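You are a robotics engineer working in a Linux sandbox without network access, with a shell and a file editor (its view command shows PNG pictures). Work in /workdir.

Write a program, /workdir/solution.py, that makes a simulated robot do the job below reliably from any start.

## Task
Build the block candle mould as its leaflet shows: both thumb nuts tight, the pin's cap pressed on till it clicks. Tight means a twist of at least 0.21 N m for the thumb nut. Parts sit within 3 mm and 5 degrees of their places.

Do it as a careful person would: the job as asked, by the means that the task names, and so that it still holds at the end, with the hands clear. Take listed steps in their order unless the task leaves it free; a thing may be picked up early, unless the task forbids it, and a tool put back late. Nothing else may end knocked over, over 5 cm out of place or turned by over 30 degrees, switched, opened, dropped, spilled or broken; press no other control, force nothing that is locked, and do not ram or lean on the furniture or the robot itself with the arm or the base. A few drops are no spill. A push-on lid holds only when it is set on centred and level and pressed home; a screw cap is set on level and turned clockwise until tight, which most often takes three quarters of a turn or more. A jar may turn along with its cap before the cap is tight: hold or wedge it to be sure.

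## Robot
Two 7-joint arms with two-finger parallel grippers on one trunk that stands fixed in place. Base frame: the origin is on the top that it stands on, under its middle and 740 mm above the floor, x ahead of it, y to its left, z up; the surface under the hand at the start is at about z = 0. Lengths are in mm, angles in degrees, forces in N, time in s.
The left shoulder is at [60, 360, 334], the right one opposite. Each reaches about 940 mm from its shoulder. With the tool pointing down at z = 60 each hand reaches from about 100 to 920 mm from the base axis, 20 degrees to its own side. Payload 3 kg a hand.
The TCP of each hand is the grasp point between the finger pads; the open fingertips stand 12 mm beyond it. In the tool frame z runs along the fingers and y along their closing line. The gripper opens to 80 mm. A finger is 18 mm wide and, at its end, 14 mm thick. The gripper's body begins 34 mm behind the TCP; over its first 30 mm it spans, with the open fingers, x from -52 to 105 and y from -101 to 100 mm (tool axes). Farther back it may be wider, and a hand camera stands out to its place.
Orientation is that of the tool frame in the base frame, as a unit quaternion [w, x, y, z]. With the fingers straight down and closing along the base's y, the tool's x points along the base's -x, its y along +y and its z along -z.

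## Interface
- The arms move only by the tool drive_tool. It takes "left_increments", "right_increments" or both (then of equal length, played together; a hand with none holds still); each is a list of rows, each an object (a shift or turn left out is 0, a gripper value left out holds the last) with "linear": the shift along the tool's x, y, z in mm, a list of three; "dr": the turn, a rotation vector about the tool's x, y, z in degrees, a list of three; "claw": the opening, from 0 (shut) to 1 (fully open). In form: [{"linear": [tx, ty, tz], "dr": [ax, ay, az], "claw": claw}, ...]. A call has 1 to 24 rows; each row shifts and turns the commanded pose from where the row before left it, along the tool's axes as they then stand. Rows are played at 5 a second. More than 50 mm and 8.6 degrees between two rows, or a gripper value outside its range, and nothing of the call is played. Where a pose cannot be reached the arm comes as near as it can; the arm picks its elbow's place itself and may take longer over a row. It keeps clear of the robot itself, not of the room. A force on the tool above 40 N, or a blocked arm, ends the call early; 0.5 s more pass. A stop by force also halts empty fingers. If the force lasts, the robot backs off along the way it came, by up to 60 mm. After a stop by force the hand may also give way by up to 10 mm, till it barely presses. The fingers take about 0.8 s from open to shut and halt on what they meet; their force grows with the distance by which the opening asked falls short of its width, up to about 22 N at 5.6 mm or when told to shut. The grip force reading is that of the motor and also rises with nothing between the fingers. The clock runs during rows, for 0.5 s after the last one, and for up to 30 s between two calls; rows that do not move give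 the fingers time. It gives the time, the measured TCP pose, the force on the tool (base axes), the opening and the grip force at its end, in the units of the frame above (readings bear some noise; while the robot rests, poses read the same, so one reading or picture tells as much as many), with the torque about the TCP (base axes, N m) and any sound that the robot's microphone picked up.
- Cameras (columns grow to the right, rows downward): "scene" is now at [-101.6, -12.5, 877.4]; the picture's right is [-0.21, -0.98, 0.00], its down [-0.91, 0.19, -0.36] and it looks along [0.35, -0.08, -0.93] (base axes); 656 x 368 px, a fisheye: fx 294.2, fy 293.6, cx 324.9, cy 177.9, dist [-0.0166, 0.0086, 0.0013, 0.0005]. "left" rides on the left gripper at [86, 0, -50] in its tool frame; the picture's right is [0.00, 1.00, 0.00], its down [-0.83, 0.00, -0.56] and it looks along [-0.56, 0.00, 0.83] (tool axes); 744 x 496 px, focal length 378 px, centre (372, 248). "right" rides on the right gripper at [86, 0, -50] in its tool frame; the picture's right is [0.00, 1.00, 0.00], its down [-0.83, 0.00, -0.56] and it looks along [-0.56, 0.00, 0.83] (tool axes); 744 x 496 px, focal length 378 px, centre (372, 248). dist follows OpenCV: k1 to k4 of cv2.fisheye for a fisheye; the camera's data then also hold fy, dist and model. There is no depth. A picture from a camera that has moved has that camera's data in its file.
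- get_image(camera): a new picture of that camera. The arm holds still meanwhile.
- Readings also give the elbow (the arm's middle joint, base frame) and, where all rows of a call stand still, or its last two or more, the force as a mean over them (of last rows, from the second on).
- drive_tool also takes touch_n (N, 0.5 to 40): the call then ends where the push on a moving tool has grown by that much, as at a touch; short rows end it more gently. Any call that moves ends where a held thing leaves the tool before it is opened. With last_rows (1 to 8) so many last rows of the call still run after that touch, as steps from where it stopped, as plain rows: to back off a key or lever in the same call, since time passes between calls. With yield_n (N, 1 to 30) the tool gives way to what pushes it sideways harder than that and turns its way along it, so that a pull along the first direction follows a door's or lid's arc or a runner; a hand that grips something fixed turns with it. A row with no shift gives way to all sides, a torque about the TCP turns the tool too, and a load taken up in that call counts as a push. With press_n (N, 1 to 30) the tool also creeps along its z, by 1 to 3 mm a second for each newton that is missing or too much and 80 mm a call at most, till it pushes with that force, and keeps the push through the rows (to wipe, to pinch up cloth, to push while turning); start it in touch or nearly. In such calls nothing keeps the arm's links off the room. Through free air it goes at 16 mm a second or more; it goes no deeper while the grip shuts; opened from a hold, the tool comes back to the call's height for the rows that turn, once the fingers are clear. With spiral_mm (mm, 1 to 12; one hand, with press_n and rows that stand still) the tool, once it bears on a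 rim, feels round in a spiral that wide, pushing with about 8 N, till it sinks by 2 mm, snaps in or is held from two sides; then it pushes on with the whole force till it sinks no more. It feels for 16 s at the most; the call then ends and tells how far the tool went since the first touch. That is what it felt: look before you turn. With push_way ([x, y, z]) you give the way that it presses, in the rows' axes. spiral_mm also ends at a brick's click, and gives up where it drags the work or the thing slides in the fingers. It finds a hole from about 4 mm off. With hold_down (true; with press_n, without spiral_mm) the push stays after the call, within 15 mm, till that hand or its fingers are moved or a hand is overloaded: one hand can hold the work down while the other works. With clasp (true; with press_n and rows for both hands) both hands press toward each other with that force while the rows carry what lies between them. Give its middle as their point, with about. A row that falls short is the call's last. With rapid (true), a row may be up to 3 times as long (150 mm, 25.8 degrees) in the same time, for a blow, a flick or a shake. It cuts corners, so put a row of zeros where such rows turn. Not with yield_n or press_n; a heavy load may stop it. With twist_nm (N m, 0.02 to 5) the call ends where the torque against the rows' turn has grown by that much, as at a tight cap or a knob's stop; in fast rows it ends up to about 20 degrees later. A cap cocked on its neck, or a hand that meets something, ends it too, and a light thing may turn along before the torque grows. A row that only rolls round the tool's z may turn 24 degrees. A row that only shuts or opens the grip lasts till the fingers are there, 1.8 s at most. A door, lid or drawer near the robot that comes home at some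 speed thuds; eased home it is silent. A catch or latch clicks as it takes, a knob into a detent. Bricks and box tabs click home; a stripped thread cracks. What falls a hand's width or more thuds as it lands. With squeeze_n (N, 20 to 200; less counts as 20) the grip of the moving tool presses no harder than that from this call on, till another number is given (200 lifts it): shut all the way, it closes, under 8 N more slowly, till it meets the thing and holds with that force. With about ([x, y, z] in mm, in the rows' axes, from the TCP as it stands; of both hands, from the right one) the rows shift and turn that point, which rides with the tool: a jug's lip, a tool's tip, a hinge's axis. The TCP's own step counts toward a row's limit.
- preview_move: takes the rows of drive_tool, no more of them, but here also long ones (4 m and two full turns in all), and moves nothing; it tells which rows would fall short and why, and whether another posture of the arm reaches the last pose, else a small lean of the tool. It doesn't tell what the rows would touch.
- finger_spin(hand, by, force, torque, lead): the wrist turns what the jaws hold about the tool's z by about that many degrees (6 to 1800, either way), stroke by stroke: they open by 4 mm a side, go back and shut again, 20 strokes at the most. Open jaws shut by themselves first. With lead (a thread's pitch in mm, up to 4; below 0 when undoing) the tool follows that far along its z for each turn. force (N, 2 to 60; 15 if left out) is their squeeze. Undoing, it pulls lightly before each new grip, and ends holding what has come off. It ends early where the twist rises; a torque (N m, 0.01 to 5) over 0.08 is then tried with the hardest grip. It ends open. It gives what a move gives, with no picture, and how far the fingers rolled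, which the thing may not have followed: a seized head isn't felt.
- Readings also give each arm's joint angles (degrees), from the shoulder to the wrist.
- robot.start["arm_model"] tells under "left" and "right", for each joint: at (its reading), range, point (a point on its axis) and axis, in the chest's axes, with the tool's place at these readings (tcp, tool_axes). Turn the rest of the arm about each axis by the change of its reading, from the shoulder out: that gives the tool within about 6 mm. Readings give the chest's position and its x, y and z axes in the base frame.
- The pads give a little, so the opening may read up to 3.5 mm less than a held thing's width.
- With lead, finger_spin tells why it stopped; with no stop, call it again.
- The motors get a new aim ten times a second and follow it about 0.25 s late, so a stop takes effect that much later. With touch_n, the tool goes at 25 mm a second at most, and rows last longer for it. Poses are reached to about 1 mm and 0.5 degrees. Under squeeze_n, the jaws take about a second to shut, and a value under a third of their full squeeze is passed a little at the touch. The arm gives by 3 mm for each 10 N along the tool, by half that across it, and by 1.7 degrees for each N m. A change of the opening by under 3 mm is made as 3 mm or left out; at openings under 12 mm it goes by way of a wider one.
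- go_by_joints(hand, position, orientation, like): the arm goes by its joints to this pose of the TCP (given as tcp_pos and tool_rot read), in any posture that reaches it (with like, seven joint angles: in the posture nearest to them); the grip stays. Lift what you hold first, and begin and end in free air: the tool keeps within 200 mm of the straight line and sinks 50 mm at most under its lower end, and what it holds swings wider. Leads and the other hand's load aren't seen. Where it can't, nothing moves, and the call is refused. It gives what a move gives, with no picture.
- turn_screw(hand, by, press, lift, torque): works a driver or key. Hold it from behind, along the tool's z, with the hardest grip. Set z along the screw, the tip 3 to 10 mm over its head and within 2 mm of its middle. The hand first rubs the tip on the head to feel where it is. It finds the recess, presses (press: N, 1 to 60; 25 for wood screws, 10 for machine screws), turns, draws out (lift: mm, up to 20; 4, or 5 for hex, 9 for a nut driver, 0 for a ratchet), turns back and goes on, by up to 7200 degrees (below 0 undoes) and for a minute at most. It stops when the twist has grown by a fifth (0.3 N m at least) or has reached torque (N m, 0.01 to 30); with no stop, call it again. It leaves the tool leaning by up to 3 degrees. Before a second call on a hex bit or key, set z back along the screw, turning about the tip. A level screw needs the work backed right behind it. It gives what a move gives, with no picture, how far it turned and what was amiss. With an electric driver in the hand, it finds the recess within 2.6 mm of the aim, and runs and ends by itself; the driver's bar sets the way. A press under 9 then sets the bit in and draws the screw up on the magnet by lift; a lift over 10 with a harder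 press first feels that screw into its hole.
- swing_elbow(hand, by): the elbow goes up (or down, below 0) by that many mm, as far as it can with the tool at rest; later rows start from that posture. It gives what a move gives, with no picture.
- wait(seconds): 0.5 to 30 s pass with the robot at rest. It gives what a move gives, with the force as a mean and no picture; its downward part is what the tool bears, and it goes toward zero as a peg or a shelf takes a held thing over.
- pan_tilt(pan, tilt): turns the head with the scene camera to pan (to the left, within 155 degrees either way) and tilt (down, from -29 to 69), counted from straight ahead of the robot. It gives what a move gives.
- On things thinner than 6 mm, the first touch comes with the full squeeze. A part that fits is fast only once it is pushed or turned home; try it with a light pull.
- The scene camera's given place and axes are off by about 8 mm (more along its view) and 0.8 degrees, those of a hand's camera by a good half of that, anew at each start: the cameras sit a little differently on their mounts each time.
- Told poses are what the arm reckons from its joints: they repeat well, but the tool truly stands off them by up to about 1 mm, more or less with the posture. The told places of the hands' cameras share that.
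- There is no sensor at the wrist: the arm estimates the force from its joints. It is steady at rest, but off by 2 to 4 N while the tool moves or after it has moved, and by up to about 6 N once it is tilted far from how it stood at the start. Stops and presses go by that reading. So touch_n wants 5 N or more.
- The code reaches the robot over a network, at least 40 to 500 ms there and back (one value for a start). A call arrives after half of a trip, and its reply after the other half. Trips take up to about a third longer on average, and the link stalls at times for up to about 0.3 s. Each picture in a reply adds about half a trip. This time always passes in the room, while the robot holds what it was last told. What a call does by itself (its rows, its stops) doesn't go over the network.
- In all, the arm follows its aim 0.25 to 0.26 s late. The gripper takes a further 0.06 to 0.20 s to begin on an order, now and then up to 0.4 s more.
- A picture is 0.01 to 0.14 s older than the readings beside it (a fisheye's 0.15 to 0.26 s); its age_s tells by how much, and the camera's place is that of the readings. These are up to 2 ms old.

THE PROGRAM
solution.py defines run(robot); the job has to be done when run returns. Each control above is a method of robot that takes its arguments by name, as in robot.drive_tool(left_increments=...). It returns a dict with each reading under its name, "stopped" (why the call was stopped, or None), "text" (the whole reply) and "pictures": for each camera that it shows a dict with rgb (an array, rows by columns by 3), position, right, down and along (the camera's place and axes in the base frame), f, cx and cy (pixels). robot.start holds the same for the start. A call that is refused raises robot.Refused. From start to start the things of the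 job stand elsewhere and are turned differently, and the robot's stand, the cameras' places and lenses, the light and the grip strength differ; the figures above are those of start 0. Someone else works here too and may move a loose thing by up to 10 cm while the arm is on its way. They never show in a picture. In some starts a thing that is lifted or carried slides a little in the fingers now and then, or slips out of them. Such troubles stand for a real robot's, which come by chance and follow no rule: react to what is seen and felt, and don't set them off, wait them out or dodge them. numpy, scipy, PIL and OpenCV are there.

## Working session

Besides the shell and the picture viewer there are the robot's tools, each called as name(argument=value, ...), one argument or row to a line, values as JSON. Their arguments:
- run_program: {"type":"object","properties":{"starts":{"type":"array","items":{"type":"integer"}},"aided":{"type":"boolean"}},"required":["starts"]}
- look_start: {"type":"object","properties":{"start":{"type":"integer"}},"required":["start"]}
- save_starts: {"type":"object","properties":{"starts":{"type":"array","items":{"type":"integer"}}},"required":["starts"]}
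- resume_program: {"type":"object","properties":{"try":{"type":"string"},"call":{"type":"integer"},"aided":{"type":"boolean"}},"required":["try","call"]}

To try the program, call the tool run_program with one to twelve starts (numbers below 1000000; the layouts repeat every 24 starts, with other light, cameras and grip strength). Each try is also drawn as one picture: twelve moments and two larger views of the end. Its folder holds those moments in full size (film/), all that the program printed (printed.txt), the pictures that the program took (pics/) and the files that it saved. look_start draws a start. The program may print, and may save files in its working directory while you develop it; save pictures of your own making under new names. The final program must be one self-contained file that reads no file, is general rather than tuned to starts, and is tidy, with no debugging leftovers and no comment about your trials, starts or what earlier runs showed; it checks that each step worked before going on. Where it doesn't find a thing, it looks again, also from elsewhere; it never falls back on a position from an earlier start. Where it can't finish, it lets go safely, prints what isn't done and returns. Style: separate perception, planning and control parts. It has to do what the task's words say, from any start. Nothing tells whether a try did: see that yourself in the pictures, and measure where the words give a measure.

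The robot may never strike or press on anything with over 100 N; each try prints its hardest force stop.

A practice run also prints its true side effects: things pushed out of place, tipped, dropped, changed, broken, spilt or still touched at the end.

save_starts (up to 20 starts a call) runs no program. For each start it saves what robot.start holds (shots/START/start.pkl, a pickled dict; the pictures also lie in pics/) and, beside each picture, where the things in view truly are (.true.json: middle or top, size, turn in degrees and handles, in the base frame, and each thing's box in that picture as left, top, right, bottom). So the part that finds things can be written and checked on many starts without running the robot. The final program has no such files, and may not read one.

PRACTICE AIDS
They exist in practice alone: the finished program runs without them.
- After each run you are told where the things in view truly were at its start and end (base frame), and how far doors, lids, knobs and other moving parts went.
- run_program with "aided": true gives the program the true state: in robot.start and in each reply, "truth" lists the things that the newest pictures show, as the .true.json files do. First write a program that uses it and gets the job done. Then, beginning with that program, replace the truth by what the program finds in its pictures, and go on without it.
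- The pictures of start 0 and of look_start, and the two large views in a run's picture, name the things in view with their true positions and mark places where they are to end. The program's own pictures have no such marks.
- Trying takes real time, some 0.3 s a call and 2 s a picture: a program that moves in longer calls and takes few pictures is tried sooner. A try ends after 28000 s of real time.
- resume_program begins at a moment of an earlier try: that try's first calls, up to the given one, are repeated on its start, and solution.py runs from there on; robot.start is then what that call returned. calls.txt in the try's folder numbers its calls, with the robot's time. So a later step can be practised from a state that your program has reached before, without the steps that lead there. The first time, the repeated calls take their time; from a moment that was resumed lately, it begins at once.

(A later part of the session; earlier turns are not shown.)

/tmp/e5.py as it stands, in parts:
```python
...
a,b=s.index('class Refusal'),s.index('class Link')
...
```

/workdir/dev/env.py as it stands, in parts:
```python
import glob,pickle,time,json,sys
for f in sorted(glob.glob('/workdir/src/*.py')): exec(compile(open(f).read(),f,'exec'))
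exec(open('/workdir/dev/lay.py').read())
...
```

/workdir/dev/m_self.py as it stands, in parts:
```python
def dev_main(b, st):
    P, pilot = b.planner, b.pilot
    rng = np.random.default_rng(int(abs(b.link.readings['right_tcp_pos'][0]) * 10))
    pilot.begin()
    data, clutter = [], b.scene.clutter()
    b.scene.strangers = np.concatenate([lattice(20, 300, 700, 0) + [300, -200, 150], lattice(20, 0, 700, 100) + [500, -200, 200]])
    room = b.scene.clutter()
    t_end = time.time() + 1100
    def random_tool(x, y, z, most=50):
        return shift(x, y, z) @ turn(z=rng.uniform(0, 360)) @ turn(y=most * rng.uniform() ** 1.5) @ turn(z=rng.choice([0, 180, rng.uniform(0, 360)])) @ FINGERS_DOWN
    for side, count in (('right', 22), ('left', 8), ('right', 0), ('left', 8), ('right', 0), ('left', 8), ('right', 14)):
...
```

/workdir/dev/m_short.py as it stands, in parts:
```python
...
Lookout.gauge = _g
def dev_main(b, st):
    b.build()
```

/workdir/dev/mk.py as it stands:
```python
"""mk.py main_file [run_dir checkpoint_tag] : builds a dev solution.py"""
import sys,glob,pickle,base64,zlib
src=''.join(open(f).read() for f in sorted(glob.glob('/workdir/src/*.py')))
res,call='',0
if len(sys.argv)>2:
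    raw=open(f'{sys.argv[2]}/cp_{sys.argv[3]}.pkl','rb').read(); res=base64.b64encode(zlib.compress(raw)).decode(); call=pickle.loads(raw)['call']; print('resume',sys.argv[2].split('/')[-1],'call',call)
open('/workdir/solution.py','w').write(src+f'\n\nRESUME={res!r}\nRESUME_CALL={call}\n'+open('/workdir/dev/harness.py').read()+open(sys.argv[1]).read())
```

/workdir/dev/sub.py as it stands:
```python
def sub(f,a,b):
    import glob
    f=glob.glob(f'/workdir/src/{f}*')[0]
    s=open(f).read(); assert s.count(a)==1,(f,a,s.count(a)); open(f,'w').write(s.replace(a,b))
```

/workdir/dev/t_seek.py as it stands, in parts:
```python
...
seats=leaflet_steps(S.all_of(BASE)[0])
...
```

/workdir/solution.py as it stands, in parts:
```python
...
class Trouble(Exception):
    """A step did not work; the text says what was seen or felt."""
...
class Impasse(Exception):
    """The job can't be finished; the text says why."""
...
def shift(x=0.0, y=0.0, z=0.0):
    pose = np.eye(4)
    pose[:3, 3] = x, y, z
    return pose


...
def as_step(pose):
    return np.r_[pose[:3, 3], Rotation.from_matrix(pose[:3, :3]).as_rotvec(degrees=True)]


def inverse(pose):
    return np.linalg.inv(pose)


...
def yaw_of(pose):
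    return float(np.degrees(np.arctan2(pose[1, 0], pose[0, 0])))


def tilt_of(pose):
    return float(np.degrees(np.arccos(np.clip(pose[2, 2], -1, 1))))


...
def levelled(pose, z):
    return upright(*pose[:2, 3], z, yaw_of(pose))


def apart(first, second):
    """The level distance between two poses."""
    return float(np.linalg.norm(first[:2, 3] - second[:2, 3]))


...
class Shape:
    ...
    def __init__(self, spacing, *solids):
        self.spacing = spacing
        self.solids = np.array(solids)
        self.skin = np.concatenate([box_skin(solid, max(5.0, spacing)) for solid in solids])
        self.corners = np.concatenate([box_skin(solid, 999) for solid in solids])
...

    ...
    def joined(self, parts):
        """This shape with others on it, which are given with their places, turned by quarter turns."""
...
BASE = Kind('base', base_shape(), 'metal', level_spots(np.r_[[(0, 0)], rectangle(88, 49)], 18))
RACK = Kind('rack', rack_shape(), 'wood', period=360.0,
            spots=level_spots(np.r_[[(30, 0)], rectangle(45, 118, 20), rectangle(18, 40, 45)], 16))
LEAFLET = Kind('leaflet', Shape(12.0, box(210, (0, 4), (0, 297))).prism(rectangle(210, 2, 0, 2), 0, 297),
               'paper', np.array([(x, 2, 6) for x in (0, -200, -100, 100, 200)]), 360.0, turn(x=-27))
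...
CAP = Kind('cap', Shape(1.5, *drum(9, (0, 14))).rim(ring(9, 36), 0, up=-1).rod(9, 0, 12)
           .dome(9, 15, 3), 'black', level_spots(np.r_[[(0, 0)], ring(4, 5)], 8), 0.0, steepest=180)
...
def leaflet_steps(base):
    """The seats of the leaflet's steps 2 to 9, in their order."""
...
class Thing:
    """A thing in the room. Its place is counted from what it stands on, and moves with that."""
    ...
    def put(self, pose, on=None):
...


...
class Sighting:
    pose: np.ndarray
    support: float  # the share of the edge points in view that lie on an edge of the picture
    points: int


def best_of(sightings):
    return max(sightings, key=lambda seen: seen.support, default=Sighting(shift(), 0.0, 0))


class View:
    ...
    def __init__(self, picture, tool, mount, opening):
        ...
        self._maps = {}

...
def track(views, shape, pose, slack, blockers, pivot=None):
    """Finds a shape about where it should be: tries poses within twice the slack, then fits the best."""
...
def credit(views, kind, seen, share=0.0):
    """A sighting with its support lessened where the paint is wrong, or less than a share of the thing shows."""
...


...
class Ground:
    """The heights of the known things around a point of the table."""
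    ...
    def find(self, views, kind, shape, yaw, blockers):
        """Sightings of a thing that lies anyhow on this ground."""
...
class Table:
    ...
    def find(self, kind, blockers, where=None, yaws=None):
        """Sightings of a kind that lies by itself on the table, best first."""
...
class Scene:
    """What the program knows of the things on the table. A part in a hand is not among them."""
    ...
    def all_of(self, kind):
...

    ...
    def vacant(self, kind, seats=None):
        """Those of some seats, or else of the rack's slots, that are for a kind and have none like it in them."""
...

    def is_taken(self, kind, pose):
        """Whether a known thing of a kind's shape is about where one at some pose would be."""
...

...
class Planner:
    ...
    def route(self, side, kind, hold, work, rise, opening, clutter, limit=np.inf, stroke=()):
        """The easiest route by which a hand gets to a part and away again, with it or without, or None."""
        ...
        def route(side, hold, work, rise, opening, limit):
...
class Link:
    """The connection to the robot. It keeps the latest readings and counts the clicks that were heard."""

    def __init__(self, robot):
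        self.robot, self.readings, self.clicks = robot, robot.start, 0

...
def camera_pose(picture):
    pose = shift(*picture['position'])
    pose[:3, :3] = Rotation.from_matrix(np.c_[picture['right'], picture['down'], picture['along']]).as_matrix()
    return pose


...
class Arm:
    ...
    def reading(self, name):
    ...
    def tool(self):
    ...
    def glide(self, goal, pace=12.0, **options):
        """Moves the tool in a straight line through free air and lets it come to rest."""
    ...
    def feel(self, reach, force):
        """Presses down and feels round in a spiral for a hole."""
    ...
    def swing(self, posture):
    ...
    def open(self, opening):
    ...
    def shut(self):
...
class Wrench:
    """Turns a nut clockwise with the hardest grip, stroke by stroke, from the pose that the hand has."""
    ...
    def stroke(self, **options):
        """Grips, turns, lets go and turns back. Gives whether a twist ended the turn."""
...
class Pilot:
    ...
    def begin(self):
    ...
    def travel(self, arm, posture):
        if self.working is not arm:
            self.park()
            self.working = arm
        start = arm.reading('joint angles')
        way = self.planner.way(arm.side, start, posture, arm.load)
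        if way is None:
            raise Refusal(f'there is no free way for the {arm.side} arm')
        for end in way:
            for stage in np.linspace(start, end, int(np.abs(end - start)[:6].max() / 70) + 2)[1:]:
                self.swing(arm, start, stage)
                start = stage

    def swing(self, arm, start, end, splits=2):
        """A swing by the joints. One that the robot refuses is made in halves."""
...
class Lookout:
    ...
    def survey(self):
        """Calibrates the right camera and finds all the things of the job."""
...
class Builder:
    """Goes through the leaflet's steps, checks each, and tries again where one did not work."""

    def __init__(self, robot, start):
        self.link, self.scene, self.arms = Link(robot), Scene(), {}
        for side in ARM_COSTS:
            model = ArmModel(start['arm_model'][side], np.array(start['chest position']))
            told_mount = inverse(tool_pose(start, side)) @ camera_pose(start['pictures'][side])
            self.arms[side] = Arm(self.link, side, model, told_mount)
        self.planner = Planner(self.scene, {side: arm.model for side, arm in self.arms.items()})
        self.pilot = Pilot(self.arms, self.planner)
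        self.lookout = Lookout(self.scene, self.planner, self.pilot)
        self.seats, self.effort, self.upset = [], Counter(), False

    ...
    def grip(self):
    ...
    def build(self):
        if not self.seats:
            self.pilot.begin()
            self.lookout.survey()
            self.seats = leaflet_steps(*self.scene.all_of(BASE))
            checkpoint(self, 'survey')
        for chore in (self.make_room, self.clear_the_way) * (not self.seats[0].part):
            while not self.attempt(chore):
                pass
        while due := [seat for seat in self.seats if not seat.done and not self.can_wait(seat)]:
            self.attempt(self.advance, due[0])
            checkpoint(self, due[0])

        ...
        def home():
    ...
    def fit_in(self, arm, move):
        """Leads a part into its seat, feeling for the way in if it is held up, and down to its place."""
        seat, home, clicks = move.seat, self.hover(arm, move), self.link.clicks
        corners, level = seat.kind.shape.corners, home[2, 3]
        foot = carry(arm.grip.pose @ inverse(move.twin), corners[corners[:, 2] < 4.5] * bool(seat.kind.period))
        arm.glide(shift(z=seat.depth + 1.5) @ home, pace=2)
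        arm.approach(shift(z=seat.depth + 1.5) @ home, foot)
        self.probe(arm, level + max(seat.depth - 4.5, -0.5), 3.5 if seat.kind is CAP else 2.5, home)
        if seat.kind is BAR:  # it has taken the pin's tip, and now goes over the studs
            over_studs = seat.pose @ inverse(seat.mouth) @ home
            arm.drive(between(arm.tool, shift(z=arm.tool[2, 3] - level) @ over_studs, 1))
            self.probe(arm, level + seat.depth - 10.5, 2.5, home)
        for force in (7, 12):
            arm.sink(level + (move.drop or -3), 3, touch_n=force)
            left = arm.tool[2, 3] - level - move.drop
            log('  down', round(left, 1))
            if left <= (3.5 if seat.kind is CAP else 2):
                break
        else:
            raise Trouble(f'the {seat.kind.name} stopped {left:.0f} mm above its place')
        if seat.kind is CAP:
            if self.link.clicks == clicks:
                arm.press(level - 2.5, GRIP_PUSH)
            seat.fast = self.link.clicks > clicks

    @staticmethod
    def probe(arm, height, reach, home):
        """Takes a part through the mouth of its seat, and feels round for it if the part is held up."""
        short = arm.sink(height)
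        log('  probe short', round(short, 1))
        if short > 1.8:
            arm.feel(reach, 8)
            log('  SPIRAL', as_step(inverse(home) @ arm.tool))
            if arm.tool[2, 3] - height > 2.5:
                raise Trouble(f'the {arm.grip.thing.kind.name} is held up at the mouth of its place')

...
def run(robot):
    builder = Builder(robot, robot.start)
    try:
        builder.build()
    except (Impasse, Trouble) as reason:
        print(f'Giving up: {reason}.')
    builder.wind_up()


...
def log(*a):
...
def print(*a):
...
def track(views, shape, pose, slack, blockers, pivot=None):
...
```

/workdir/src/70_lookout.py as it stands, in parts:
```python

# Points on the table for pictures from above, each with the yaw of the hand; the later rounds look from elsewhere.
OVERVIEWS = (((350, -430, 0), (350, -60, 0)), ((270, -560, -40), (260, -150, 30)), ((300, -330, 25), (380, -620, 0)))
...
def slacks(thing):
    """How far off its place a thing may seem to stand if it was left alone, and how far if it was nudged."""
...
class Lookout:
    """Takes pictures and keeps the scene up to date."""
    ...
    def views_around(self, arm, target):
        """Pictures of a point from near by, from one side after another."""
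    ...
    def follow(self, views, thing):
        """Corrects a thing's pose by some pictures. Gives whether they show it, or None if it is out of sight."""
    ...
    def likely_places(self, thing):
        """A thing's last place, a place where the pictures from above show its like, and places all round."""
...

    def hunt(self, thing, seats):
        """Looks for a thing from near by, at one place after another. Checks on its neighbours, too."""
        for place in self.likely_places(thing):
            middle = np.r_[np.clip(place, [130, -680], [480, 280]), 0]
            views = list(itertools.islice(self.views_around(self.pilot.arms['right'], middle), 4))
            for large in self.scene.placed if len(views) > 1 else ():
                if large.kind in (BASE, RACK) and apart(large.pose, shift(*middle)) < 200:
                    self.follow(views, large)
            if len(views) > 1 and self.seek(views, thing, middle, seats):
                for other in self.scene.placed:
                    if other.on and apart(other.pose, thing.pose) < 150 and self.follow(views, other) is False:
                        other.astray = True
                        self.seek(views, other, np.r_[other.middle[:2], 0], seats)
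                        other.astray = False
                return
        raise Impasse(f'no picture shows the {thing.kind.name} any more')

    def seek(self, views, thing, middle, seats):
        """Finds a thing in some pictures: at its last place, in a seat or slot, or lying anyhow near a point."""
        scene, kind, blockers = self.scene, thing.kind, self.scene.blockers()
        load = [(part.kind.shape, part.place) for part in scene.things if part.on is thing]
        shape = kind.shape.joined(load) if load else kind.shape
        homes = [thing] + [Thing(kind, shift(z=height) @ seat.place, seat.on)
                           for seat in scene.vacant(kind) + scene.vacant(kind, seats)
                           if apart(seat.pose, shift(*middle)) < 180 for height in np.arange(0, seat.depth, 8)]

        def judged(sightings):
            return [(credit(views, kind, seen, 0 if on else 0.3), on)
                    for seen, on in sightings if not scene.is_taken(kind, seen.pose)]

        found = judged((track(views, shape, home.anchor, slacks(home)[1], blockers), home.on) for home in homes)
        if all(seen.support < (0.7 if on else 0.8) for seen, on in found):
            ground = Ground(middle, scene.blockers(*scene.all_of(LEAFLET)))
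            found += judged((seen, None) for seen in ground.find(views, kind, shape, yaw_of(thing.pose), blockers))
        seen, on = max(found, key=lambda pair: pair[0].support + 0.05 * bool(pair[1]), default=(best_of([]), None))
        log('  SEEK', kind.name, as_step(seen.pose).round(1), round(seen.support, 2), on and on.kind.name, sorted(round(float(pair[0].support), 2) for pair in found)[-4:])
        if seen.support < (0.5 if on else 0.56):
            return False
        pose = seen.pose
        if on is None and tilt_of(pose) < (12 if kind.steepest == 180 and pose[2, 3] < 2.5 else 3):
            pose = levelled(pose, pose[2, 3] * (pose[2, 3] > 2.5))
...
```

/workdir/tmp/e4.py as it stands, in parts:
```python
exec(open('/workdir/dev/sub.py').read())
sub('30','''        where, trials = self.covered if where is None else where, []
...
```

```bash
cd /workdir; cat dev/t_fall.py dev/sum.sh dev/lg.sh dev/sub.py; ls runs | tail -14
```

```text
# t_fall.py kind first count : plans for parts that lie anyhow on the bare table
exec(open('/workdir/dev/world.py').read())
def settle(kind,pose,goal):
    ax=unit(np.cross(UP,pose[:3,2])); R=turn(*(ax*(goal-tilt_of(pose))))
    p=shift(*pose[:3,3])@R@shift(*-pose[:3,3])@pose
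    return shift(z=-carry(p,kind.shape.skin)[:,2].min())@p
WC={}
def case(kind,n):
    rng=np.random.default_rng(n); s=int(rng.integers(24))
    S,P=world(s); base=S.all_of(BASE)[0]; S.strangers=S.table.strangers(S.clutter())
    for p in P.elbow_room(base)[:1]: base.put(shift(*(p-base.pose[:3,3]))@base.pose)
    fr,ba=S.all_of(FRAME)[0].pose,S.all_of(BAR)[0].pose
    S.things.append(Thing(REST,upright(*carry(fr,[0,26*np.sign(carry(inverse(fr),ba[:3,3])[1]),0])[:2],0,yaw_of(fr))))
    steps=leaflet_steps(base); mine=[x for x in steps if x.kind is kind]; seat=mine[int(rng.integers(len(mine)))]
    for x in steps[:steps.index(seat)]:
        t=[t for t in S.all_of(x.kind) if t.on is not base][-1]; t.place,t.on=x.place,base; x.part=t
    th=[t for t in S.all_of(kind) if t.on is not base][0]; src=th.pose[:2,3].copy(); cl=S.clutter(th)
    while True:
        at=src+rng.uniform(0,1)*(seat.pose[:2,3]-src)+rng.normal(0,80,2)
        tilt={PIN:94.0,POST:90,FLUTED_WALL:90}.get(kind,rng.choice([90,180]) if kind is not PAD else 180)
        if kind in (FRAME,BAR): tilt=0
        p=turn(z=rng.uniform(0,360))@turn(x=tilt)@shift(z=-kind.height/2); p=shift(*at,-carry(p,kind.shape.skin)[:,2].min())@p
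        sk=carry(p,kind.shape.skin)
        if cl.distance(sk).min()>6 and S.table.room(sk).min()>0: break
    th.put(p); return s,S,P,th,seat,steps
if sys.argv[0].endswith('t_fall.py'):
  kind=KINDS[sys.argv[1]]; ok=0
  for n in range(int(sys.argv[2]),int(sys.argv[2])+int(sys.argv[3])):
    s,S,P,th,seat,steps=case(kind,n); out=f'{n} L{s} {th.middle[:2].round()} gap {S.clutter(th).distance(carry(th.pose,kind.shape.skin)).min():.0f} tilt {tilt_of(th.pose):.0f}:'; t=time.time()
    for k in range(5):
        m=P.move([th],[seat])
        if not m: out+=' NONE'; break
        pose=m.seat.pose@m.twin
        out+=f" {m.bring.side[0]}{[round(np.degrees(np.arcsin(np.clip(r.work[2,0],-1,1)))) for r in (m.fetch,m.bring)]}({m.cost:.0f})>{m.seat.on.kind.name if m.seat.on else 'table'}"
        if m.seat is seat: ok+=1; break
        th.put(settle(kind,pose,m.seat.tilt) if m.seat.tilt else upright(*pose[:2,3],0,20) if m.seat.tilt==0 else m.seat.pose if m.seat.on else pose,m.seat.on)
    print(out,f'{time.time()-t:.0f}s',flush=True)
  print('ok',ok)
#!/bin/bash
# sum.sh run_prefix : one line per move, only with anything unusual
for d in /workdir/runs/$1*; do echo "== $(basename $d)"; python3 - $d/log.txt <<'P'
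import sys,re
out=[];cur=None
for l in open(sys.argv[1]):
    l=re.sub(r' +',' ',l.rstrip()).replace('[ ','[').replace(' ]',']')
    if l.startswith('MOVE '):
        m=re.match(r'MOVE (.*) (left|right) at .* lean (\d+) drop (\d+) cost ([\d.]+) to .* (\w+)$',l)
        out.append(f"{m[1][:4]}:{m[2][0]}{m[3] if m[3]!='0' else ''}{'d'+m[4] if m[4]!='0' else ''}({float(m[5]):.0f}){'' if m[6]=='base' else '>'+m[6]}")
    elif l.startswith(' probe'):
        if float(l.split()[-1])>1.3: out.append('p'+l.split()[-1])
    elif l.startswith(' down'):
        if abs(float(l.split()[-1]))>1.5: out.append('dn'+l.split()[-1])
    elif l.startswith((' sits',' SLID',' SPIRAL',' MOVED')):
        v=[float(x) for x in re.search(r'\[(.*)\]',l)[1].split()]
        if max(map(abs,v))>1.5 or 'SPIRAL' in l: out.append(l.split('[')[0].strip()+str([round(x,1) for x in v]).replace(',',''))
    elif l.startswith('## Trouble') and 'fall short' in l: out.append('REF')
    elif l.startswith(('##','cpu')): out.append('{'+l[:110].replace('## ','')+'}')
    elif l.startswith((' SEEK','calibrated','INJECT')): out.append('<'+l.strip()[:120].replace('calibrated ','')+'>') if not l.startswith('cal') or float(l.split()[3])>0.4 else 0
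    elif l.startswith('ACCESS'): out.append('A:'+l[7]+''.join(l.split()[2:3]))
print(' '.join(out))
P
done
#!/bin/bash
# lg.sh run from_pattern count : compact log
f=$(ls -d /workdir/runs/$1* | head -1)/log.txt
n=$(grep -n -m1 -E "$2" $f | cut -d: -f1)
sed -n "$n,\$p" $f | grep -v -E "${4:-image|previ|go_by}" | head -$3 | sed -E 's/ +/ /g; s/ z \[[^]]*\]//; s/ M \[[^]]*\]//; s/ [0-9]+s drive//; s/; the commanded pose is now the measured one//; s/\[ ?(-?[0-9]+ ){6}-?[0-9]+\]//' | cut -c1-150
def sub(f,a,b):
    import glob
    f=glob.glob(f'/workdir/src/{f}*')[0]
    s=open(f).read(); assert s.count(a)==1,(f,a,s.count(a)); open(f,'w').write(s.replace(a,b))
039_start6
039_start8
040_start1
040_start10
040_start15
040_start20
040_start22
040_start23
040_start3
040_start4
040_start5
040_start6
040_start7
040_start8
```

```bash
cd /workdir; grep -h "SEEK" runs/03[6-9]*/log.txt runs/040*/log.txt | sed -E 's/ +/ /g' | cut -c1-140 | awk '{$1="";print}' | tail -60
```

```text
 post [ 475.7 -602.2 -0.1 -0. 0. -21.9] 0.9 None [0.42, 0.55, 0.89, 0.9]
 cap [ 213.2 -541.6 -0.7 0.2 -2.3 -0.3] 1.0 None [0.25, 0.33, 0.43, 1.0]
 fluted wall [210.3 -49.2 28.3 59.8 -51.2 82.5] 0.89 None [0.4, 0.45, 0.47, 0.89]
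 base [ 385.1 -111.9 -0.4 0.1 -0. 91.3] 0.63 None [0.21, 0.36, 0.63, 0.63]
 nut [ 172.6 -91.3 12.9 -179.8 0. -0.2] 0.96 None [0.34, 0.35, 0.96, 0.96]
 pin [325.9 27.3 8.7 92.6 -7.4 -7.1] 0.62 None [0.51, 0.54, 0.55, 0.62]
 post [313.1 -82.3 4.3 -0.2 -0.1 -89.9] 0.68 rack [0.68, 0.68, 0.68, 0.69]
 cap [327.3 -23.2 13.4 177. 0. 6.9] 0.4 None [0.37, 0.38, 0.39, 0.4]
 cap [513.7 29. 25.8 40.3 41.4 83.7] 0.74 None [0.48, 0.48, 0.53, 0.74]
 frame [ 432.2 -643.3 12.3 -0.2 -0.5 90.1] 0.88 None [0.23, 0.46, 0.48, 0.88]
 frame [ 432.3 -645.6 12.2 0.7 -0.4 -89.7] 0.89 None [0.2, 0.3, 0.49, 0.89]
 pad [380.8 6.9 22.4 90.4 -0.4 0.7] 0.9 None [0.34, 0.39, 0.64, 0.9]
 pad [ 508. -340.1 0.2 -0. 0. -0.3] 0.01 None [0.01]
 pad [ 506.7 -340. 0.1 0. 0. -6.5] 0.01 None [0.01]
 pad [ 512.4 -149.1 27.9 4.4 -94.5 -0.5] 0.73 None [0.01, 0.29, 0.73]
 cap [ 492.2 -418.2 7. 53.4 50.8 77.9] 0.7 None [0.52, 0.52, 0.69, 0.7]
 cap [ 492.4 -418.3 6.5 53.7 51. 77.7] 0.74 None [0.74]
 cap [ 492.3 -418.7 6.4 53.7 51.1 77.8] 0.73 None [0.73]
 cap [ 492.4 -418.3 6.2 53.9 51.3 77.7] 0.74 None [0.74]
 cap [ 492.4 -418.7 6.3 54. 51.6 77.7] 0.73 None [0.73]
 cap [ 492.4 -418.4 6.2 54. 51.1 77.6] 0.71 None [0.71]
 cap [ 492.5 -418.5 6.1 54.1 50.6 77.4] 0.75 None [0.75]
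 base [ 383.1 -412.6 0.7 0. -0.1 137.3] 0.78 None [0.38, 0.43, 0.78, 0.78]
 cap [ 384. -412.6 137. -0.4 -0.2 137.3] 0.93 base [0.93, 0.93]
 pad [ 92.7 217. -0.1 -0.3 -0.4 1. ] 0.99 None [0.99, 0.99, 0.99, 0.99]
 post [ 357.8 -123.3 4.9 0. -0.1 -84.7] 0.66 rack [0.66, 0.66, 0.66, 0.66]
 pad [177.6 -53. 16.6 -0.1 -0.4 125.6] 0.89 base [0.0, 0.89]
 pad [177.7 -52.9 17.1 -0.5 0.1 125.4] 0.92 base [0.0, 0.92]
 nut [ 372.8 -368.1 14.3 149.5 95.9 1.5] 0.95 None [0.94, 0.95, 0.95, 0.95]
 nut [334.5 -5.7 13.1 41.1 101. 101.4] 0.92 None [0.45, 0.49, 0.56, 0.92]
 post [422.4 231.8 3.9 -0. 0.2 -90.1] 0.67 rack [0.66, 0.67, 0.67, 0.67]
 nut [ 185.9 -120.7 17.5 161. -75.6 0. ] 0.93 None [0.9, 0.9, 0.92, 0.93]
 nut [202.3 -88.4 12.5 2.2 126.8 127.1] 0.81 None [0.54, 0.57, 0.75, 0.81]
 base [ 340.6 -414.5 -0.3 0.1 0. 79.9] 0.87 None [0.26, 0.33, 0.38, 0.87]
 fluted wall [272.3 43.6 5.2 0.2 -0.4 -92.9] 0.87 rack [0.14, 0.86, 0.87]
 fluted wall [194.8 48.9 14.3 22.6 19.5 85.3] 0.41 None [0.25, 0.26, 0.33, 0.41]
 fluted wall [442.7 18.2 0.4 38.6 103.2 104.8] 0.88 None [0.39, 0.86, 0.88, 0.88]
 cap [ 347.8 -383.7 9.4 70.7 84.5 70.6] 0.57 None [0.4, 0.4, 0.47, 0.57]
 smooth wall [253.1 118.9 13.1 76. -54.1 -57.5] 0.59 None [0.47, 0.53, 0.57, 0.59]
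 cap [ 410.7 -341.7 19.5 95.3 1.4 0.7] 0.42 None [0.39, 0.39, 0.39, 0.42]
 cap [ 343.5 -382.9 7.7 70.7 84. 70.4] 0.6 None [0.38, 0.53, 0.59, 0.6]
 nut [ 500.1 -376.6 12.6 90.3 0.5 -0.5] 0.87 None [0.54, 0.55, 0.57, 0.87]
 cap [416. -90.6 -0.2 8.9 -1.3 1.1] 0.83 None [0.76, 0.77, 0.8, 0.83]
```

```bash
cd /workdir; python3 - <<'E'
exec(open('dev/sub.py').read())
sub('30','''    points: int

''','''    points: int
    on: object = None  # the thing in whose seat or slot it is seen

''')
s=open('src/70_lookout.py').read()
i=s.index('    def hunt(self')
s=s[:i]+'''    def hunt(self, thing, seats):
        """Looks for a thing from near by, at one place after another, till it is sure. Checks on its neighbours."""
        best, best_views = best_of([]), []
        for place in self.likely_places(thing):
            middle = np.r_[np.clip(place, [130, -680], [480, 280]), 0]
            views = list(itertools.islice(self.views_around(self.pilot.arms['right'], middle), 4))
            if len(views) > 1:
                for large in self.scene.placed:
                    if large.kind in (BASE, RACK) and apart(large.pose, shift(*middle)) < 200:
                        self.follow(views, large)
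                seen = self.seek(views, thing, middle, seats)
                if seen.support > best.support:
                    best, best_views = seen, views
            if best.support > 0.68:
                break
        if not self.settle(thing, best):
            raise Impasse(f'no picture shows the {thing.kind.name} any more')
        for other in self.scene.placed:
            if other.on and apart(other.pose, thing.pose) < 150 and self.follow(best_views, other) is False:
                other.astray = True
                self.settle(other, self.seek(best_views, other, np.r_[other.middle[:2], 0], seats))
                other.astray = False

    def seek(self, views, thing, middle, seats):
        """The best sighting of a thing: at its last place, in a seat or slot, or lying anyhow near a point."""
        scene, kind, blockers = self.scene, thing.kind, self.scene.blockers()
        load = [(part.kind.shape, part.place) for part in scene.things if part.on is thing]
        shape = kind.shape.joined(load) if load else kind.shape
        homes = [thing] + [Thing(kind, shift(z=height) @ seat.place, seat.on)
                           for seat in scene.vacant(kind) + scene.vacant(kind, seats)
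                           if apart(seat.pose, shift(*middle)) < 180 for height in np.arange(0, seat.depth, 8)]

        def judged(seen, on=None):
            seen = credit(views, kind, seen, 0 if on else 0.3)
            return Sighting(seen.pose, (seen.support + 0.05 * bool(on)) * (not scene.is_taken(kind, seen.pose)),
                            seen.points, on)

        found = [judged(track(views, shape, home.anchor, slacks(home)[1], blockers), home.on) for home in homes]
        if all(seen.support < (0.75 if seen.on else 0.8) for seen in found):
            ground = Ground(middle, scene.blockers(*scene.all_of(LEAFLET)))
            found += map(judged, ground.find(views, kind, shape, yaw_of(thing.pose), blockers))
        seen = best_of(found)
        log('  SEEK', kind.name, as_step(seen.pose).round(1), round(seen.support, 2), seen.on and seen.on.kind.name, sorted(round(float(s.support), 2) for s in found)[-4:])
        return best_of(found)

    @staticmethod
    def settle(thing, seen):
        """Takes a sighting for a thing's new place, if it is good enough. Gives whether it was."""
        if seen.support < 0.55:
            return False
        pose = seen.pose
        if seen.on is None and tilt_of(pose) < (12 if thing.kind.steepest == 180 and pose[2, 3] < 2.5 else 3):
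            pose = levelled(pose, pose[2, 3] * (pose[2, 3] > 2.5))
        print(f'The {thing.kind.name} is {apart(pose, thing.pose):.0f} mm from its last place',
              f'and tilted by {tilt_of(pose):.0f} degrees.')
        thing.put(pose, seen.on)
        thing.astray = False
        return True
'''
open('src/70_lookout.py','w').write(s)
E
cat > dev/m_drop.py <<'E'
exec(open('/workdir/dev/m_short.py').read().split('def dev_main')[0]) if False else None
def _short(self, gap, twist):
    self.stroke(); return True
Wrench.tighten = _short
_gauge = Lookout.gauge
def _g(self, *a):
    _gauge(self, *a); return 0
Lookout.gauge = _g
DROP_SEATS = None
_carry = Builder.carry_out
def _carry_out(self, move):
    self._move = move
    return _carry(self, move)
Builder.carry_out = _carry_out
def dev_main(b, st):
    seed = int(abs(b._start['right_tcp_pos'][0] * 10 + b._start['left_tcp_pos'][1] * 1000 + b._start['pictures']['scene']['position'][0] * 77))
    rng = np.random.default_rng(seed + DROP_SEED)
    plan = {int(k): (rng.choice(['up', 'swing', 'swing']), rng.uniform()) for k in rng.choice(DROP_FROM, DROP_N, replace=False)}
    log('INJECT plan', sorted(plan))
    enter, leave = b.pilot.enter, b.pilot.leave
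    def due(phase):
        seat = getattr(b, '_move', None) and b._move.seat
        k = b.seats.index(seat) if seat in b.seats else None
        if b.grip and not b.upset and k in plan and plan[k][0] == phase: return plan.pop(k)[1]
    def drop(arm):
        log('INJECT drop', arm.grip.thing.kind.name, arm.tool[:3, 3].round())
        arm.open(min(80, arm.opening + 7)); arm.shut()
        raise Trouble('dropped')
    def _enter(route):
        f = due('swing')
        if f is not None:
            arm = b.arms[route.side]; start = arm.reading('joint angles')
            way = b.planner.way(arm.side, start, route.posture, arm.load)
            if way: b.pilot.swing(arm, start, start + f * (way[0] - start))
            drop(arm)
        enter(route)
    def _leave(until='gate'):
        f = due('up') if until == 'gate' else None
        if f is not None:
            arm, r = b.pilot.working, b.pilot.route
            leave('above'); arm.glide(shift(z=f * (r.gate[2, 3] - r.above[2, 3])) @ r.above)
            drop(arm)
        leave(until)
    b.pilot.enter, b.pilot.leave = _enter, _leave
    b.build()
DROP_SEED, DROP_N, DROP_FROM = 1, 3, np.arange(15)
E
sed -i 1d dev/m_drop.py
grep -n "seek(\|\.hunt(" dev/*.py | head; python3 dev/mk.py dev/m_drop.py; python3 -c "
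import ast;ast.parse(open('solution.py').read())"; cat dev/t_reseek.py | head -30
```

```text
dev/t_seek.py:8:L=Lookout(S,P,None); t=time.time(); print(L.seek(views,th,np.r_[th.middle[:2],0],seats),th.middle,time.time()-t)
# t_reseek.py kind half scale run... : reruns Ground.find on the views of each SEEK
exec(open('/workdir/dev/ev.py').read().split("if __name__")[0])
import re
name=sys.argv[1]; kind=KINDS[name]; ims=[]; half=int(sys.argv[2]); sc=float(sys.argv[3])
for d in sys.argv[4:]:
    E=events(d); last=None
    for l in open(rd(d)+'/log.txt'):
        if l.startswith('   track'): last=int(l.split()[1])
        if l.startswith('  SEEK '+name):
            v=[float(x) for x in re.search(r'\[(.*?)\]',l)[1].split()]; pose=nudge(np.array(v)); e=E[last]
            views=[evview(d,w) for w in e['views']]; t=time.time()
            found=Ground(np.r_[pose[:2,3]+[20,-13],0],[b for b in e['blockers'] if b[1][0,1,2]<200]).find(views,kind,kind.shape,0,e['blockers'])
            found=sorted((credit(views,kind,s,0.3) for s in found),key=lambda s:-s.support)
            print(d,round(time.time()-t),'s was',pose[:3,2].round(2)); shown=[]
            for s in found:
                if len(shown)<3 and all(s.pose[:3,2]@o.pose[:3,2]<0.9 or np.linalg.norm(s.pose[:3,3]-o.pose[:3,3])>8 for o in shown):
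                    shown.append(s); print('   ',Thing(kind,s.pose).middle.round(1),s.pose[:3,2].round(2),round(s.support,2),s.points)
            ims+=[draw(w,[(kind.shape,found[0].pose)],sc,(Thing(kind,found[0].pose).middle,half)) for w in (views*2)[:4]]
grid(ims,4)
```

```bash
cd /workdir; cat dev/t_seek.py; cat > dev/final.py <<'E'
"""final.py : builds the tidy solution.py from src (drops the dev hooks)."""
import glob,re,ast
src=''.join(open(f).read() for f in sorted(glob.glob('/workdir/src/*.py')))
lines=src.split('\n'); drop=set()
for node in ast.walk(ast.parse(src)):
    if isinstance(node,ast.Expr) and isinstance(node.value,ast.Call) and getattr(node.value.func,'id','') in ('log','checkpoint'):
        drop|=set(range(node.lineno-1,node.end_lineno))
src='\n'.join(l for k,l in enumerate(lines) if k not in drop and not l.endswith('# dev'))
def sub(a,b):
    global src
    assert src.count(a)==1,(a,src.count(a)); src=src.replace(a,b)
sub('''        if not self.seats:
            self.pilot.begin()
            self.lookout.survey()
            self.seats = leaflet_steps(*self.scene.all_of(BASE))
''','''        self.pilot.begin()
        self.lookout.survey()
        self.seats = leaflet_steps(*self.scene.all_of(BASE))
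''')
sub(' * (not self.seats[0].part)','')
sub('def __init__(self, robot, start):\n        self.link, self.scene, self.arms = Link(robot), Scene(), {}','def __init__(self, robot):\n        self.link, self.scene, self.arms, start = Link(robot), Scene(), {}, robot.start')
sub('Builder(robot, robot.start)','Builder(robot)')
ast.parse(src); open('/workdir/solution.py','w').write(src)
for k,l in enumerate(src.split('\n')):
    if len(l)>120: print('long',k+1,len(l),l.strip()[:60])
print(len(src.split('\n')),'lines')
E
python3 - <<'E'
exec(open('/workdir/dev/sub.py').read())
sub('70',"""        seen = best_of(found)
        log('  SEEK'""","""        seen = best_of(found)  # dev
        log('  SEEK'""")
sub('80',"3.5 if seat.kind is CAP else 2.5, home)","3.5 if seat.kind is CAP else 2.5)")
sub('80',"10.5, 2.5, home)","10.5, 2.5)")
sub('80',"def probe(arm, height, reach, home):","def probe(arm, height, reach):")
sub('80',"""            arm.feel(reach, 8)
            log('  SPIRAL', as_step(inverse(home) @ arm.tool))""","""            before = arm.tool  # dev
            arm.feel(reach, 8)
            log('  SPIRAL', as_step(inverse(before) @ arm.tool))""")
E
python3 dev/final.py; python3 -m pyflakes solution.py 2>&1 | head
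```

```text
import sys; sys.argv=['x']
exec(open('/workdir/dev/world.py').read()); exec(open('/workdir/dev/ev.py').read().split("KINDS")[0].replace("exec(open('/workdir/dev/env.py').read())",'')+'def rd'+open('/workdir/dev/ev.py').read().split('def rd')[1])
def log(*a): print(*a)
d='034_start34'; S,P=fromcp(d,4); E=events(d); V={v[0]:v for e in E for v in e['views']}
views=[evview(d,V[n]) for n in (312,315,322)]
th=[t for t in S.all_of(POST) if t.on.kind is RACK][0]; th.put(upright(*th.pose[:2,3])); th.astray=True
seats=leaflet_steps(S.all_of(BASE)[0])
L=Lookout(S,P,None); t=time.time(); print(L.seek(views,th,np.r_[th.middle[:2],0],seats),th.middle,time.time()-t)
grid([draw(v,[(POST.shape,th.pose)],4,(th.middle,70)) for v in views],3)
t=time.time(); H=holds_as_it_lies(th,S.clutter(th)); print(len(H),time.time()-t)
m=P.move([th],[seats[5]]); print(time.time()-t, m and (m.bring.side,m.cost,m.seat.on.kind.name,m.hold.pose.round(2),m.fetch.work.round(2),m.bring.work.round(2)))
long 1044 123 error = np.c_[pose[:3, 3] - now[:, :3, 3], 100 * (spin - spi
long 2152 121 or planner.direct(thing, planner.bare_spots(thing), self.gri
2357 lines
python3.13: No module named pyflakes
```

```bash
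cd /workdir; sed -i 's/print(L.seek(views,th,np.r_\[th.middle\[:2\],0\],seats),/print(L.settle(th,L.seek(views,th,np.r_[th.middle[:2],0],seats)),/' dev/t_seek.py; OMP_NUM_THREADS=1 python3 dev/t_seek.py 2>&1 | cut -c1-200 | head; python3 dev/mk.py dev/m_drop.py
```

```text
  SEEK post [ 374.  -132.    27.1   77.2   50.2   52.3] 0.82 None [0.81, 0.82, 0.82, 0.82]
The post is 70 mm from its last place and tilted by 88 degrees.
True [ 419.76 -152.2    28.99] 145.42997026443481
70 0.7214243412017822
6.034896612167358 ('left', np.float64(5.254296377099361), 'base', array([[ 0.  ,  1.  , -0.  , -0.  ],
       [ 0.74, -0.  , -0.67,  6.81],
       [-0.67, -0.  , -0.74, 55.25],
       [ 0.  ,  0.  ,  0.  ,  1.  ]]), array([[  -0.64,    0.4 ,   -0.66,  424.33],
       [   0.28,    0.92,    0.29, -154.23],
       [   0.72,    0.  ,   -0.69,   35.99],
```

run_program(
  starts=[11,13,14,16,17,19,4,20,2,18,0,9],
  aided=true,
)

```text
start 11: the program ran to its end; ended at 1208 s after 492 calls; force stops 0; side effects: none; picture: runs/041_start11/film.png
truly, at the start (base frame, mm): mould base middle [319.0, -158.0, 69.0], turned -88.0 degrees; mould pad middle [144.0, -197.0, 7.0], turned -25.0 degrees; wick pin middle [314.0, 3.0, 64.0], turned 83.0 degrees; corner post middle [351.0, 102.0, 55.0], turned -97.0 degrees; corner post middle [345.0, 52.0, 55.0], turned -97.0 degrees; corner post middle [301.0, 107.0, 55.0], turned -97.0 degrees; corner post middle [295.0, 58.0, 55.0], turned -97.0 degrees; fluted mould wall middle [249.0, 89.0, 48.0], turned -97.0 degrees; fluted mould wall middle [211.0, 93.0, 48.0], turned -97.0 degrees; smooth mould wall middle [173.0, 98.0, 48.0], turned -97.0 degrees; smooth mould wall middle [135.0, 102.0, 48.0],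 turned -97.0 degrees; top frame middle [427.0, -366.0, 17.0], turned -92.0 degrees; centring bar middle [339.0, -362.0, 16.0], turned -92.0 degrees; thumb nut middle [207.0, -295.0, 7.0], turned 39.0 degrees; pin cap middle [446.0, -118.0, 8.0], turned 83.0 degrees; mould leaflet middle [600.0, -229.0, 133.0], turned -93.0 degrees
truly, at the end (base frame, mm): mould base middle [319.0, -158.0, 69.0], turned -88.0 degrees; mould pad middle [320.0, -157.0, 24.0], turned -178.0 degrees; wick pin middle [320.0, -156.0, 85.0], turned 138.0 degrees; corner post middle [354.0, -121.0, 57.0], turned 92.0 degrees; corner post middle [323.0, 55.0, 58.0], turned -97.0 degrees; corner post middle [289.0, 59.0, 56.0], turned -97.0 degrees; fluted mould wall middle [244.0, 89.0, 48.0], turned -97.0 degrees; fluted mould wall middle [211.0, 93.0, 48.0], turned -97.0 degrees; smooth mould wall middle [173.0, 98.0, 48.0], turned -97.0 degrees; smooth mould wall middle [135.0, 102.0, 48.0], turned -97.0 degrees; top frame middle [427.0, -366.0, 17.0], turned -92.0 degrees; centring bar middle [339.0, -362.0, 16.0], turned -92.0 degrees; thumb nut middle [242.0, -384.0, 7.0], turned -107.0 degrees; thumb nut middle [207.0, -295.0, 7.0], turned 39.0 degrees; pin cap middle [446.0, -118.0, 8.0], turned 83.0 degrees; blue interlocking candle middle [241.0, 208.0, 17.0], turned -4.0 degrees
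truly, parts that move: light switch rocker turns from -7 (shut) to 7 (open) degrees: 7 at the start, 7 to 7 on the way, 7 at the end
Trouble: dropped.
The pad is no longer in the fingers.
The pad is 10 mm from its last place and tilted by 179 degrees.
The pad is 11 mm from its last place and tilted by 91 degrees.
The pad is 1 mm from its last place and tilted by 0 degrees.
Trouble: dropped.
The post is no longer in the fingers.
The post is 3 mm from its last place and tilted by 33 degrees.
Trouble: the right hand was stopped: stopped in row 5 (right hand): the held thing left the tool; the commanded pose is now the measured one.
The post is no longer in the fingers.
n swing
    reply = self.link.call('go_by_joints', hand=self.side, position=pose[:3, 3].tolist(),
                           orientation=quaternion.tolist(), like=posture.tolist())
  File "solution.py", line 2399, in _logged
    if time.time() - _T0 > DEV_LIMIT: raise DevStop('dev time limit')
                                      ^^^^^^^^^^^^^^^^^^^^^^^^^^^^^^^
<run_path>.DevStop: dev time limit

start 13: the simulator could not run this start; take another

start 14: the simulator could not run this start; take another

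start 16: the simulator could not run this start; take another

start 17: the simulator could not run this start; take another

start 19: the program ran to its end; ended at 282 s after 148 calls; force stops 6, the hardest at 40 N; side effects: none; picture: runs/041_start19/film.png
truly, at the start (base frame, mm): mould base middle [349.0, -123.0, 69.0], turned -29.0 degrees; mould pad middle [164.0, -139.0, 7.0], turned -25.0 degrees; corner post middle [330.0, 150.0, 55.0], turned -91.0 degrees; corner post middle [330.0, 100.0, 55.0], turned -91.0 degrees; corner post middle [280.0, 151.0, 55.0], turned -91.0 degrees; corner post middle [280.0, 101.0, 55.0], turned -91.0 degrees; fluted mould wall middle [230.0, 127.0, 48.0], turned -91.0 degrees; fluted mould wall middle [192.0, 127.0, 48.0], turned -91.0 degrees; smooth mould wall middle [154.0, 128.0, 48.0], turned -91.0 degrees; smooth mould wall middle [116.0, 128.0, 48.0], turned -91.0 degrees; top frame middle [402.0, -344.0, 17.0], turned -86.0 degrees; centring bar middle [315.0, -350.0, 16.0], turned -86.0 degrees; thumb nut middle [260.0, -415.0, 7.0], turned -135.0 degrees; thumb nut middle [185.0, -240.0, 7.0], turned 87.0 degrees; white interlocking candle middle [405.0, 248.0, 17.0], turned -85.0 degrees; mould leaflet middle [618.0, -142.0, 133.0], turned -95.0 degrees
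truly, at the end (base frame, mm): mould base middle [349.0, -123.0, 69.0], turned -29.0 degrees; mould pad middle [164.0, -139.0, 7.0], turned -25.0 degrees; corner post middle [330.0, 150.0, 55.0], turned -91.0 degrees; corner post middle [330.0, 100.0, 55.0], turned -91.0 degrees; corner post middle [280.0, 151.0, 55.0], turned -91.0 degrees; corner post middle [280.0, 101.0, 55.0], turned -91.0 degrees; fluted mould wall middle [230.0, 127.0, 48.0], turned -91.0 degrees; fluted mould wall middle [192.0, 127.0, 48.0], turned -91.0 degrees; smooth mould wall middle [154.0, 128.0, 48.0], turned -91.0 degrees; smooth mould wall middle [116.0, 128.0, 48.0], turned -91.0 degrees; top frame middle [402.0, -344.0, 17.0], turned -86.0 degrees; centring bar middle [315.0, -350.0, 16.0], turned -86.0 degrees; thumb nut middle [260.0, -415.0, 7.0], turned -135.0 degrees; thumb nut middle [185.0, -240.0, 7.0], turned 87.0 degrees
truly, parts that move: light switch rocker turns from -7 (shut) to 7 (open) degrees: 7 at the start, 7 to 7 on the way, 7 at the end
Trouble: the right hand was stopped: stopped in row 3 (right hand): the force on the tool changed by as much as was asked; the commanded pose now lies on the row's line, as far along as the tool got.
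Trouble: the right hand was stopped: stopped in row 5 (right hand): the force on the tool passed its limit at 40 N (the readings are from after the stop); the commanded pose is now the measured one.
Trouble: the right hand was stopped: stopped in row 3 (right hand): the force on the tool passed its limit at 40 N (the readings are from after the stop); the commanded pose is now the measured one.
Trouble: the right hand was stopped: stopped in row 5 (right hand): the force on the tool passed its limit at 40 N (the readings are from after the stop); the commanded pose is now the measured one.
Trouble: the right hand was stopped: stopped in row 5 (right hand): the force on the tool passed its limit at 40 N (the readings are from after the stop); the commanded pose is now the measured one.
Trouble: the right hand was stopped: stopped in row 5 (right hand): the force on the tool passed its limit at 40 N (the readings are from after the stop); the commanded pose is now the measured one.
Trouble: the right hand was stopped: stopped in row 5 (right hand): the force on the tool passed its limit at 40 N (the readings are from after the stop); the commanded pose is now the measured one.
Giving up: one step has failed too often.
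Not done: the pad is not in its place, the pin is not in its place, the post is not in its place, the post is not in its place, the post is not in its place, the post is not in its place, the fluted wall is not in its place, the fluted wall is not in its place, the smooth wall is not in its place, the smooth wall is not in its place, the frame is not in its place, the bar is not in its place, the nut is not in its place, the nut is not in its place, the cap is not in its place.

start 4: the simulator could not run this start; take another

start 20: the program ran to its end; ended at 1725 s after 804 calls; force stops 3, the hardest at 43 N; side effects: none; picture: runs/041_start20/film.png
truly, at the start (base frame, mm): mould base middle [308.0, -413.0, 69.0], turned -169.0 degrees; corner post middle [358.0, -123.0, 55.0], turned -86.0 degrees; corner post middle [362.0, -173.0, 55.0], turned -86.0 degrees; corner post middle [308.0, -127.0, 55.0], turned -86.0 degrees; corner post middle [312.0, -177.0, 55.0], turned -86.0 degrees; fluted mould wall middle [260.0, -155.0, 48.0], turned -86.0 degrees; fluted mould wall middle [222.0, -158.0, 48.0], turned -86.0 degrees; smooth mould wall middle [184.0, -161.0, 48.0], turned -86.0 degrees; smooth mould wall middle [146.0, -163.0, 48.0], turned -86.0 degrees; top frame middle [440.0, -628.0, 17.0], turned -88.0 degrees; centring bar middle [352.0, -631.0, 16.0], turned -88.0 degrees; thumb nut middle [472.0, -444.0, 7.0], turned -165.0 degrees; frame rest middle [414.0, -629.0, 6.0], turned -88.0 degrees; puzzle leaflet middle [604.0, 190.0, 133.0], turned -90.0 degrees; white interlocking candle middle [405.0, -52.0, 17.0], turned -85.0 degrees; brown interlocking candle middle [405.0, 40.0, 17.0], turned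 -96.0 degrees
truly, at the end (base frame, mm): mould base middle [337.0, -435.0, 69.0], turned -166.0 degrees; mould pad middle [337.0, -436.0, 24.0], turned -76.0 degrees; wick pin middle [337.0, -437.0, 85.0], turned 89.0 degrees; corner post middle [311.0, -479.0, 57.0], turned 15.0 degrees; corner post middle [381.0, -461.0, 57.0], turned 105.0 degrees; corner post middle [293.0, -409.0, 57.0], turned 104.0 degrees; corner post middle [363.0, -392.0, 57.0], turned 14.0 degrees; fluted mould wall middle [372.0, -427.0, 64.0], turned -76.0 degrees; fluted mould wall middle [302.0, -444.0, 64.0], turned -76.0 degrees; smooth mould wall middle [346.0, -470.0, 64.0], turned -166.0 degrees; smooth mould wall middle [328.0, -400.0, 64.0], turned 14.0 degrees; top frame middle [317.0, -418.0, 112.0], turned 7.0 degrees; centring bar middle [352.0, -631.0, 16.0], turned -88.0 degrees; thumb nut middle [472.0, -444.0, 7.0], turned -165.0 degrees; pin cap middle [253.0, -536.0, 8.0], turned 122.0 degrees; parts block middle [259.0, -182.0, 9.0], turned -86.0 degrees
truly, parts that move: light switch rocker turns from -7 (shut) to 7 (open) degrees: 7 at the start, 7 to 7 on the way, 7 at the end
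Trouble: dropped.
The pad is no longer in the fingers.
The pad is 10 mm from its last place and tilted by 0 degrees.
Trouble: the right arm was stopped: stopped (right hand): the held thing left the tool; the commanded pose is now the measured one.
The pin is no longer in the fingers.
The pin is 31 mm from its last place and tilted by 79 degrees.
Trouble: dropped.
The post is no longer in the fingers.
The post is 79 mm from its last place and tilted by 90 degrees.
Trouble: the right hand was stopped: stopped in row 4 (right hand): the held thing left the tool; the commanded pose is now the measured one.
The post is no longer in the fingers.
The post is 3 mm from its last place and tilted by 33 degrees.
Trouble: dropped.
The frame is no longer in the fingers.
The frame is 85 mm from its last place and tilted by 0 degrees.
play
    return self.link.call('drive_tool', **{f'{self.side}_increments': rows}, **options)
           ~~~~~~~~~~~~~~^^^^^^^^^^^^^^^^^^^^^^^^^^^^^^^^^^^^^^^^^^^^^^^^^^^^^^^^^^^^^^
  File "solution.py", line 2399, in _logged
    if time.time() - _T0 > DEV_LIMIT: raise DevStop('dev time limit')
                                      ^^^^^^^^^^^^^^^^^^^^^^^^^^^^^^^
<run_path>.DevStop: dev time limit

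start 2: the simulator could not run this start; take another

start 18: the simulator could not run this start; take another

start 0: the simulator could not run this start; take another

start 9: the simulator could not run this start; take another
```

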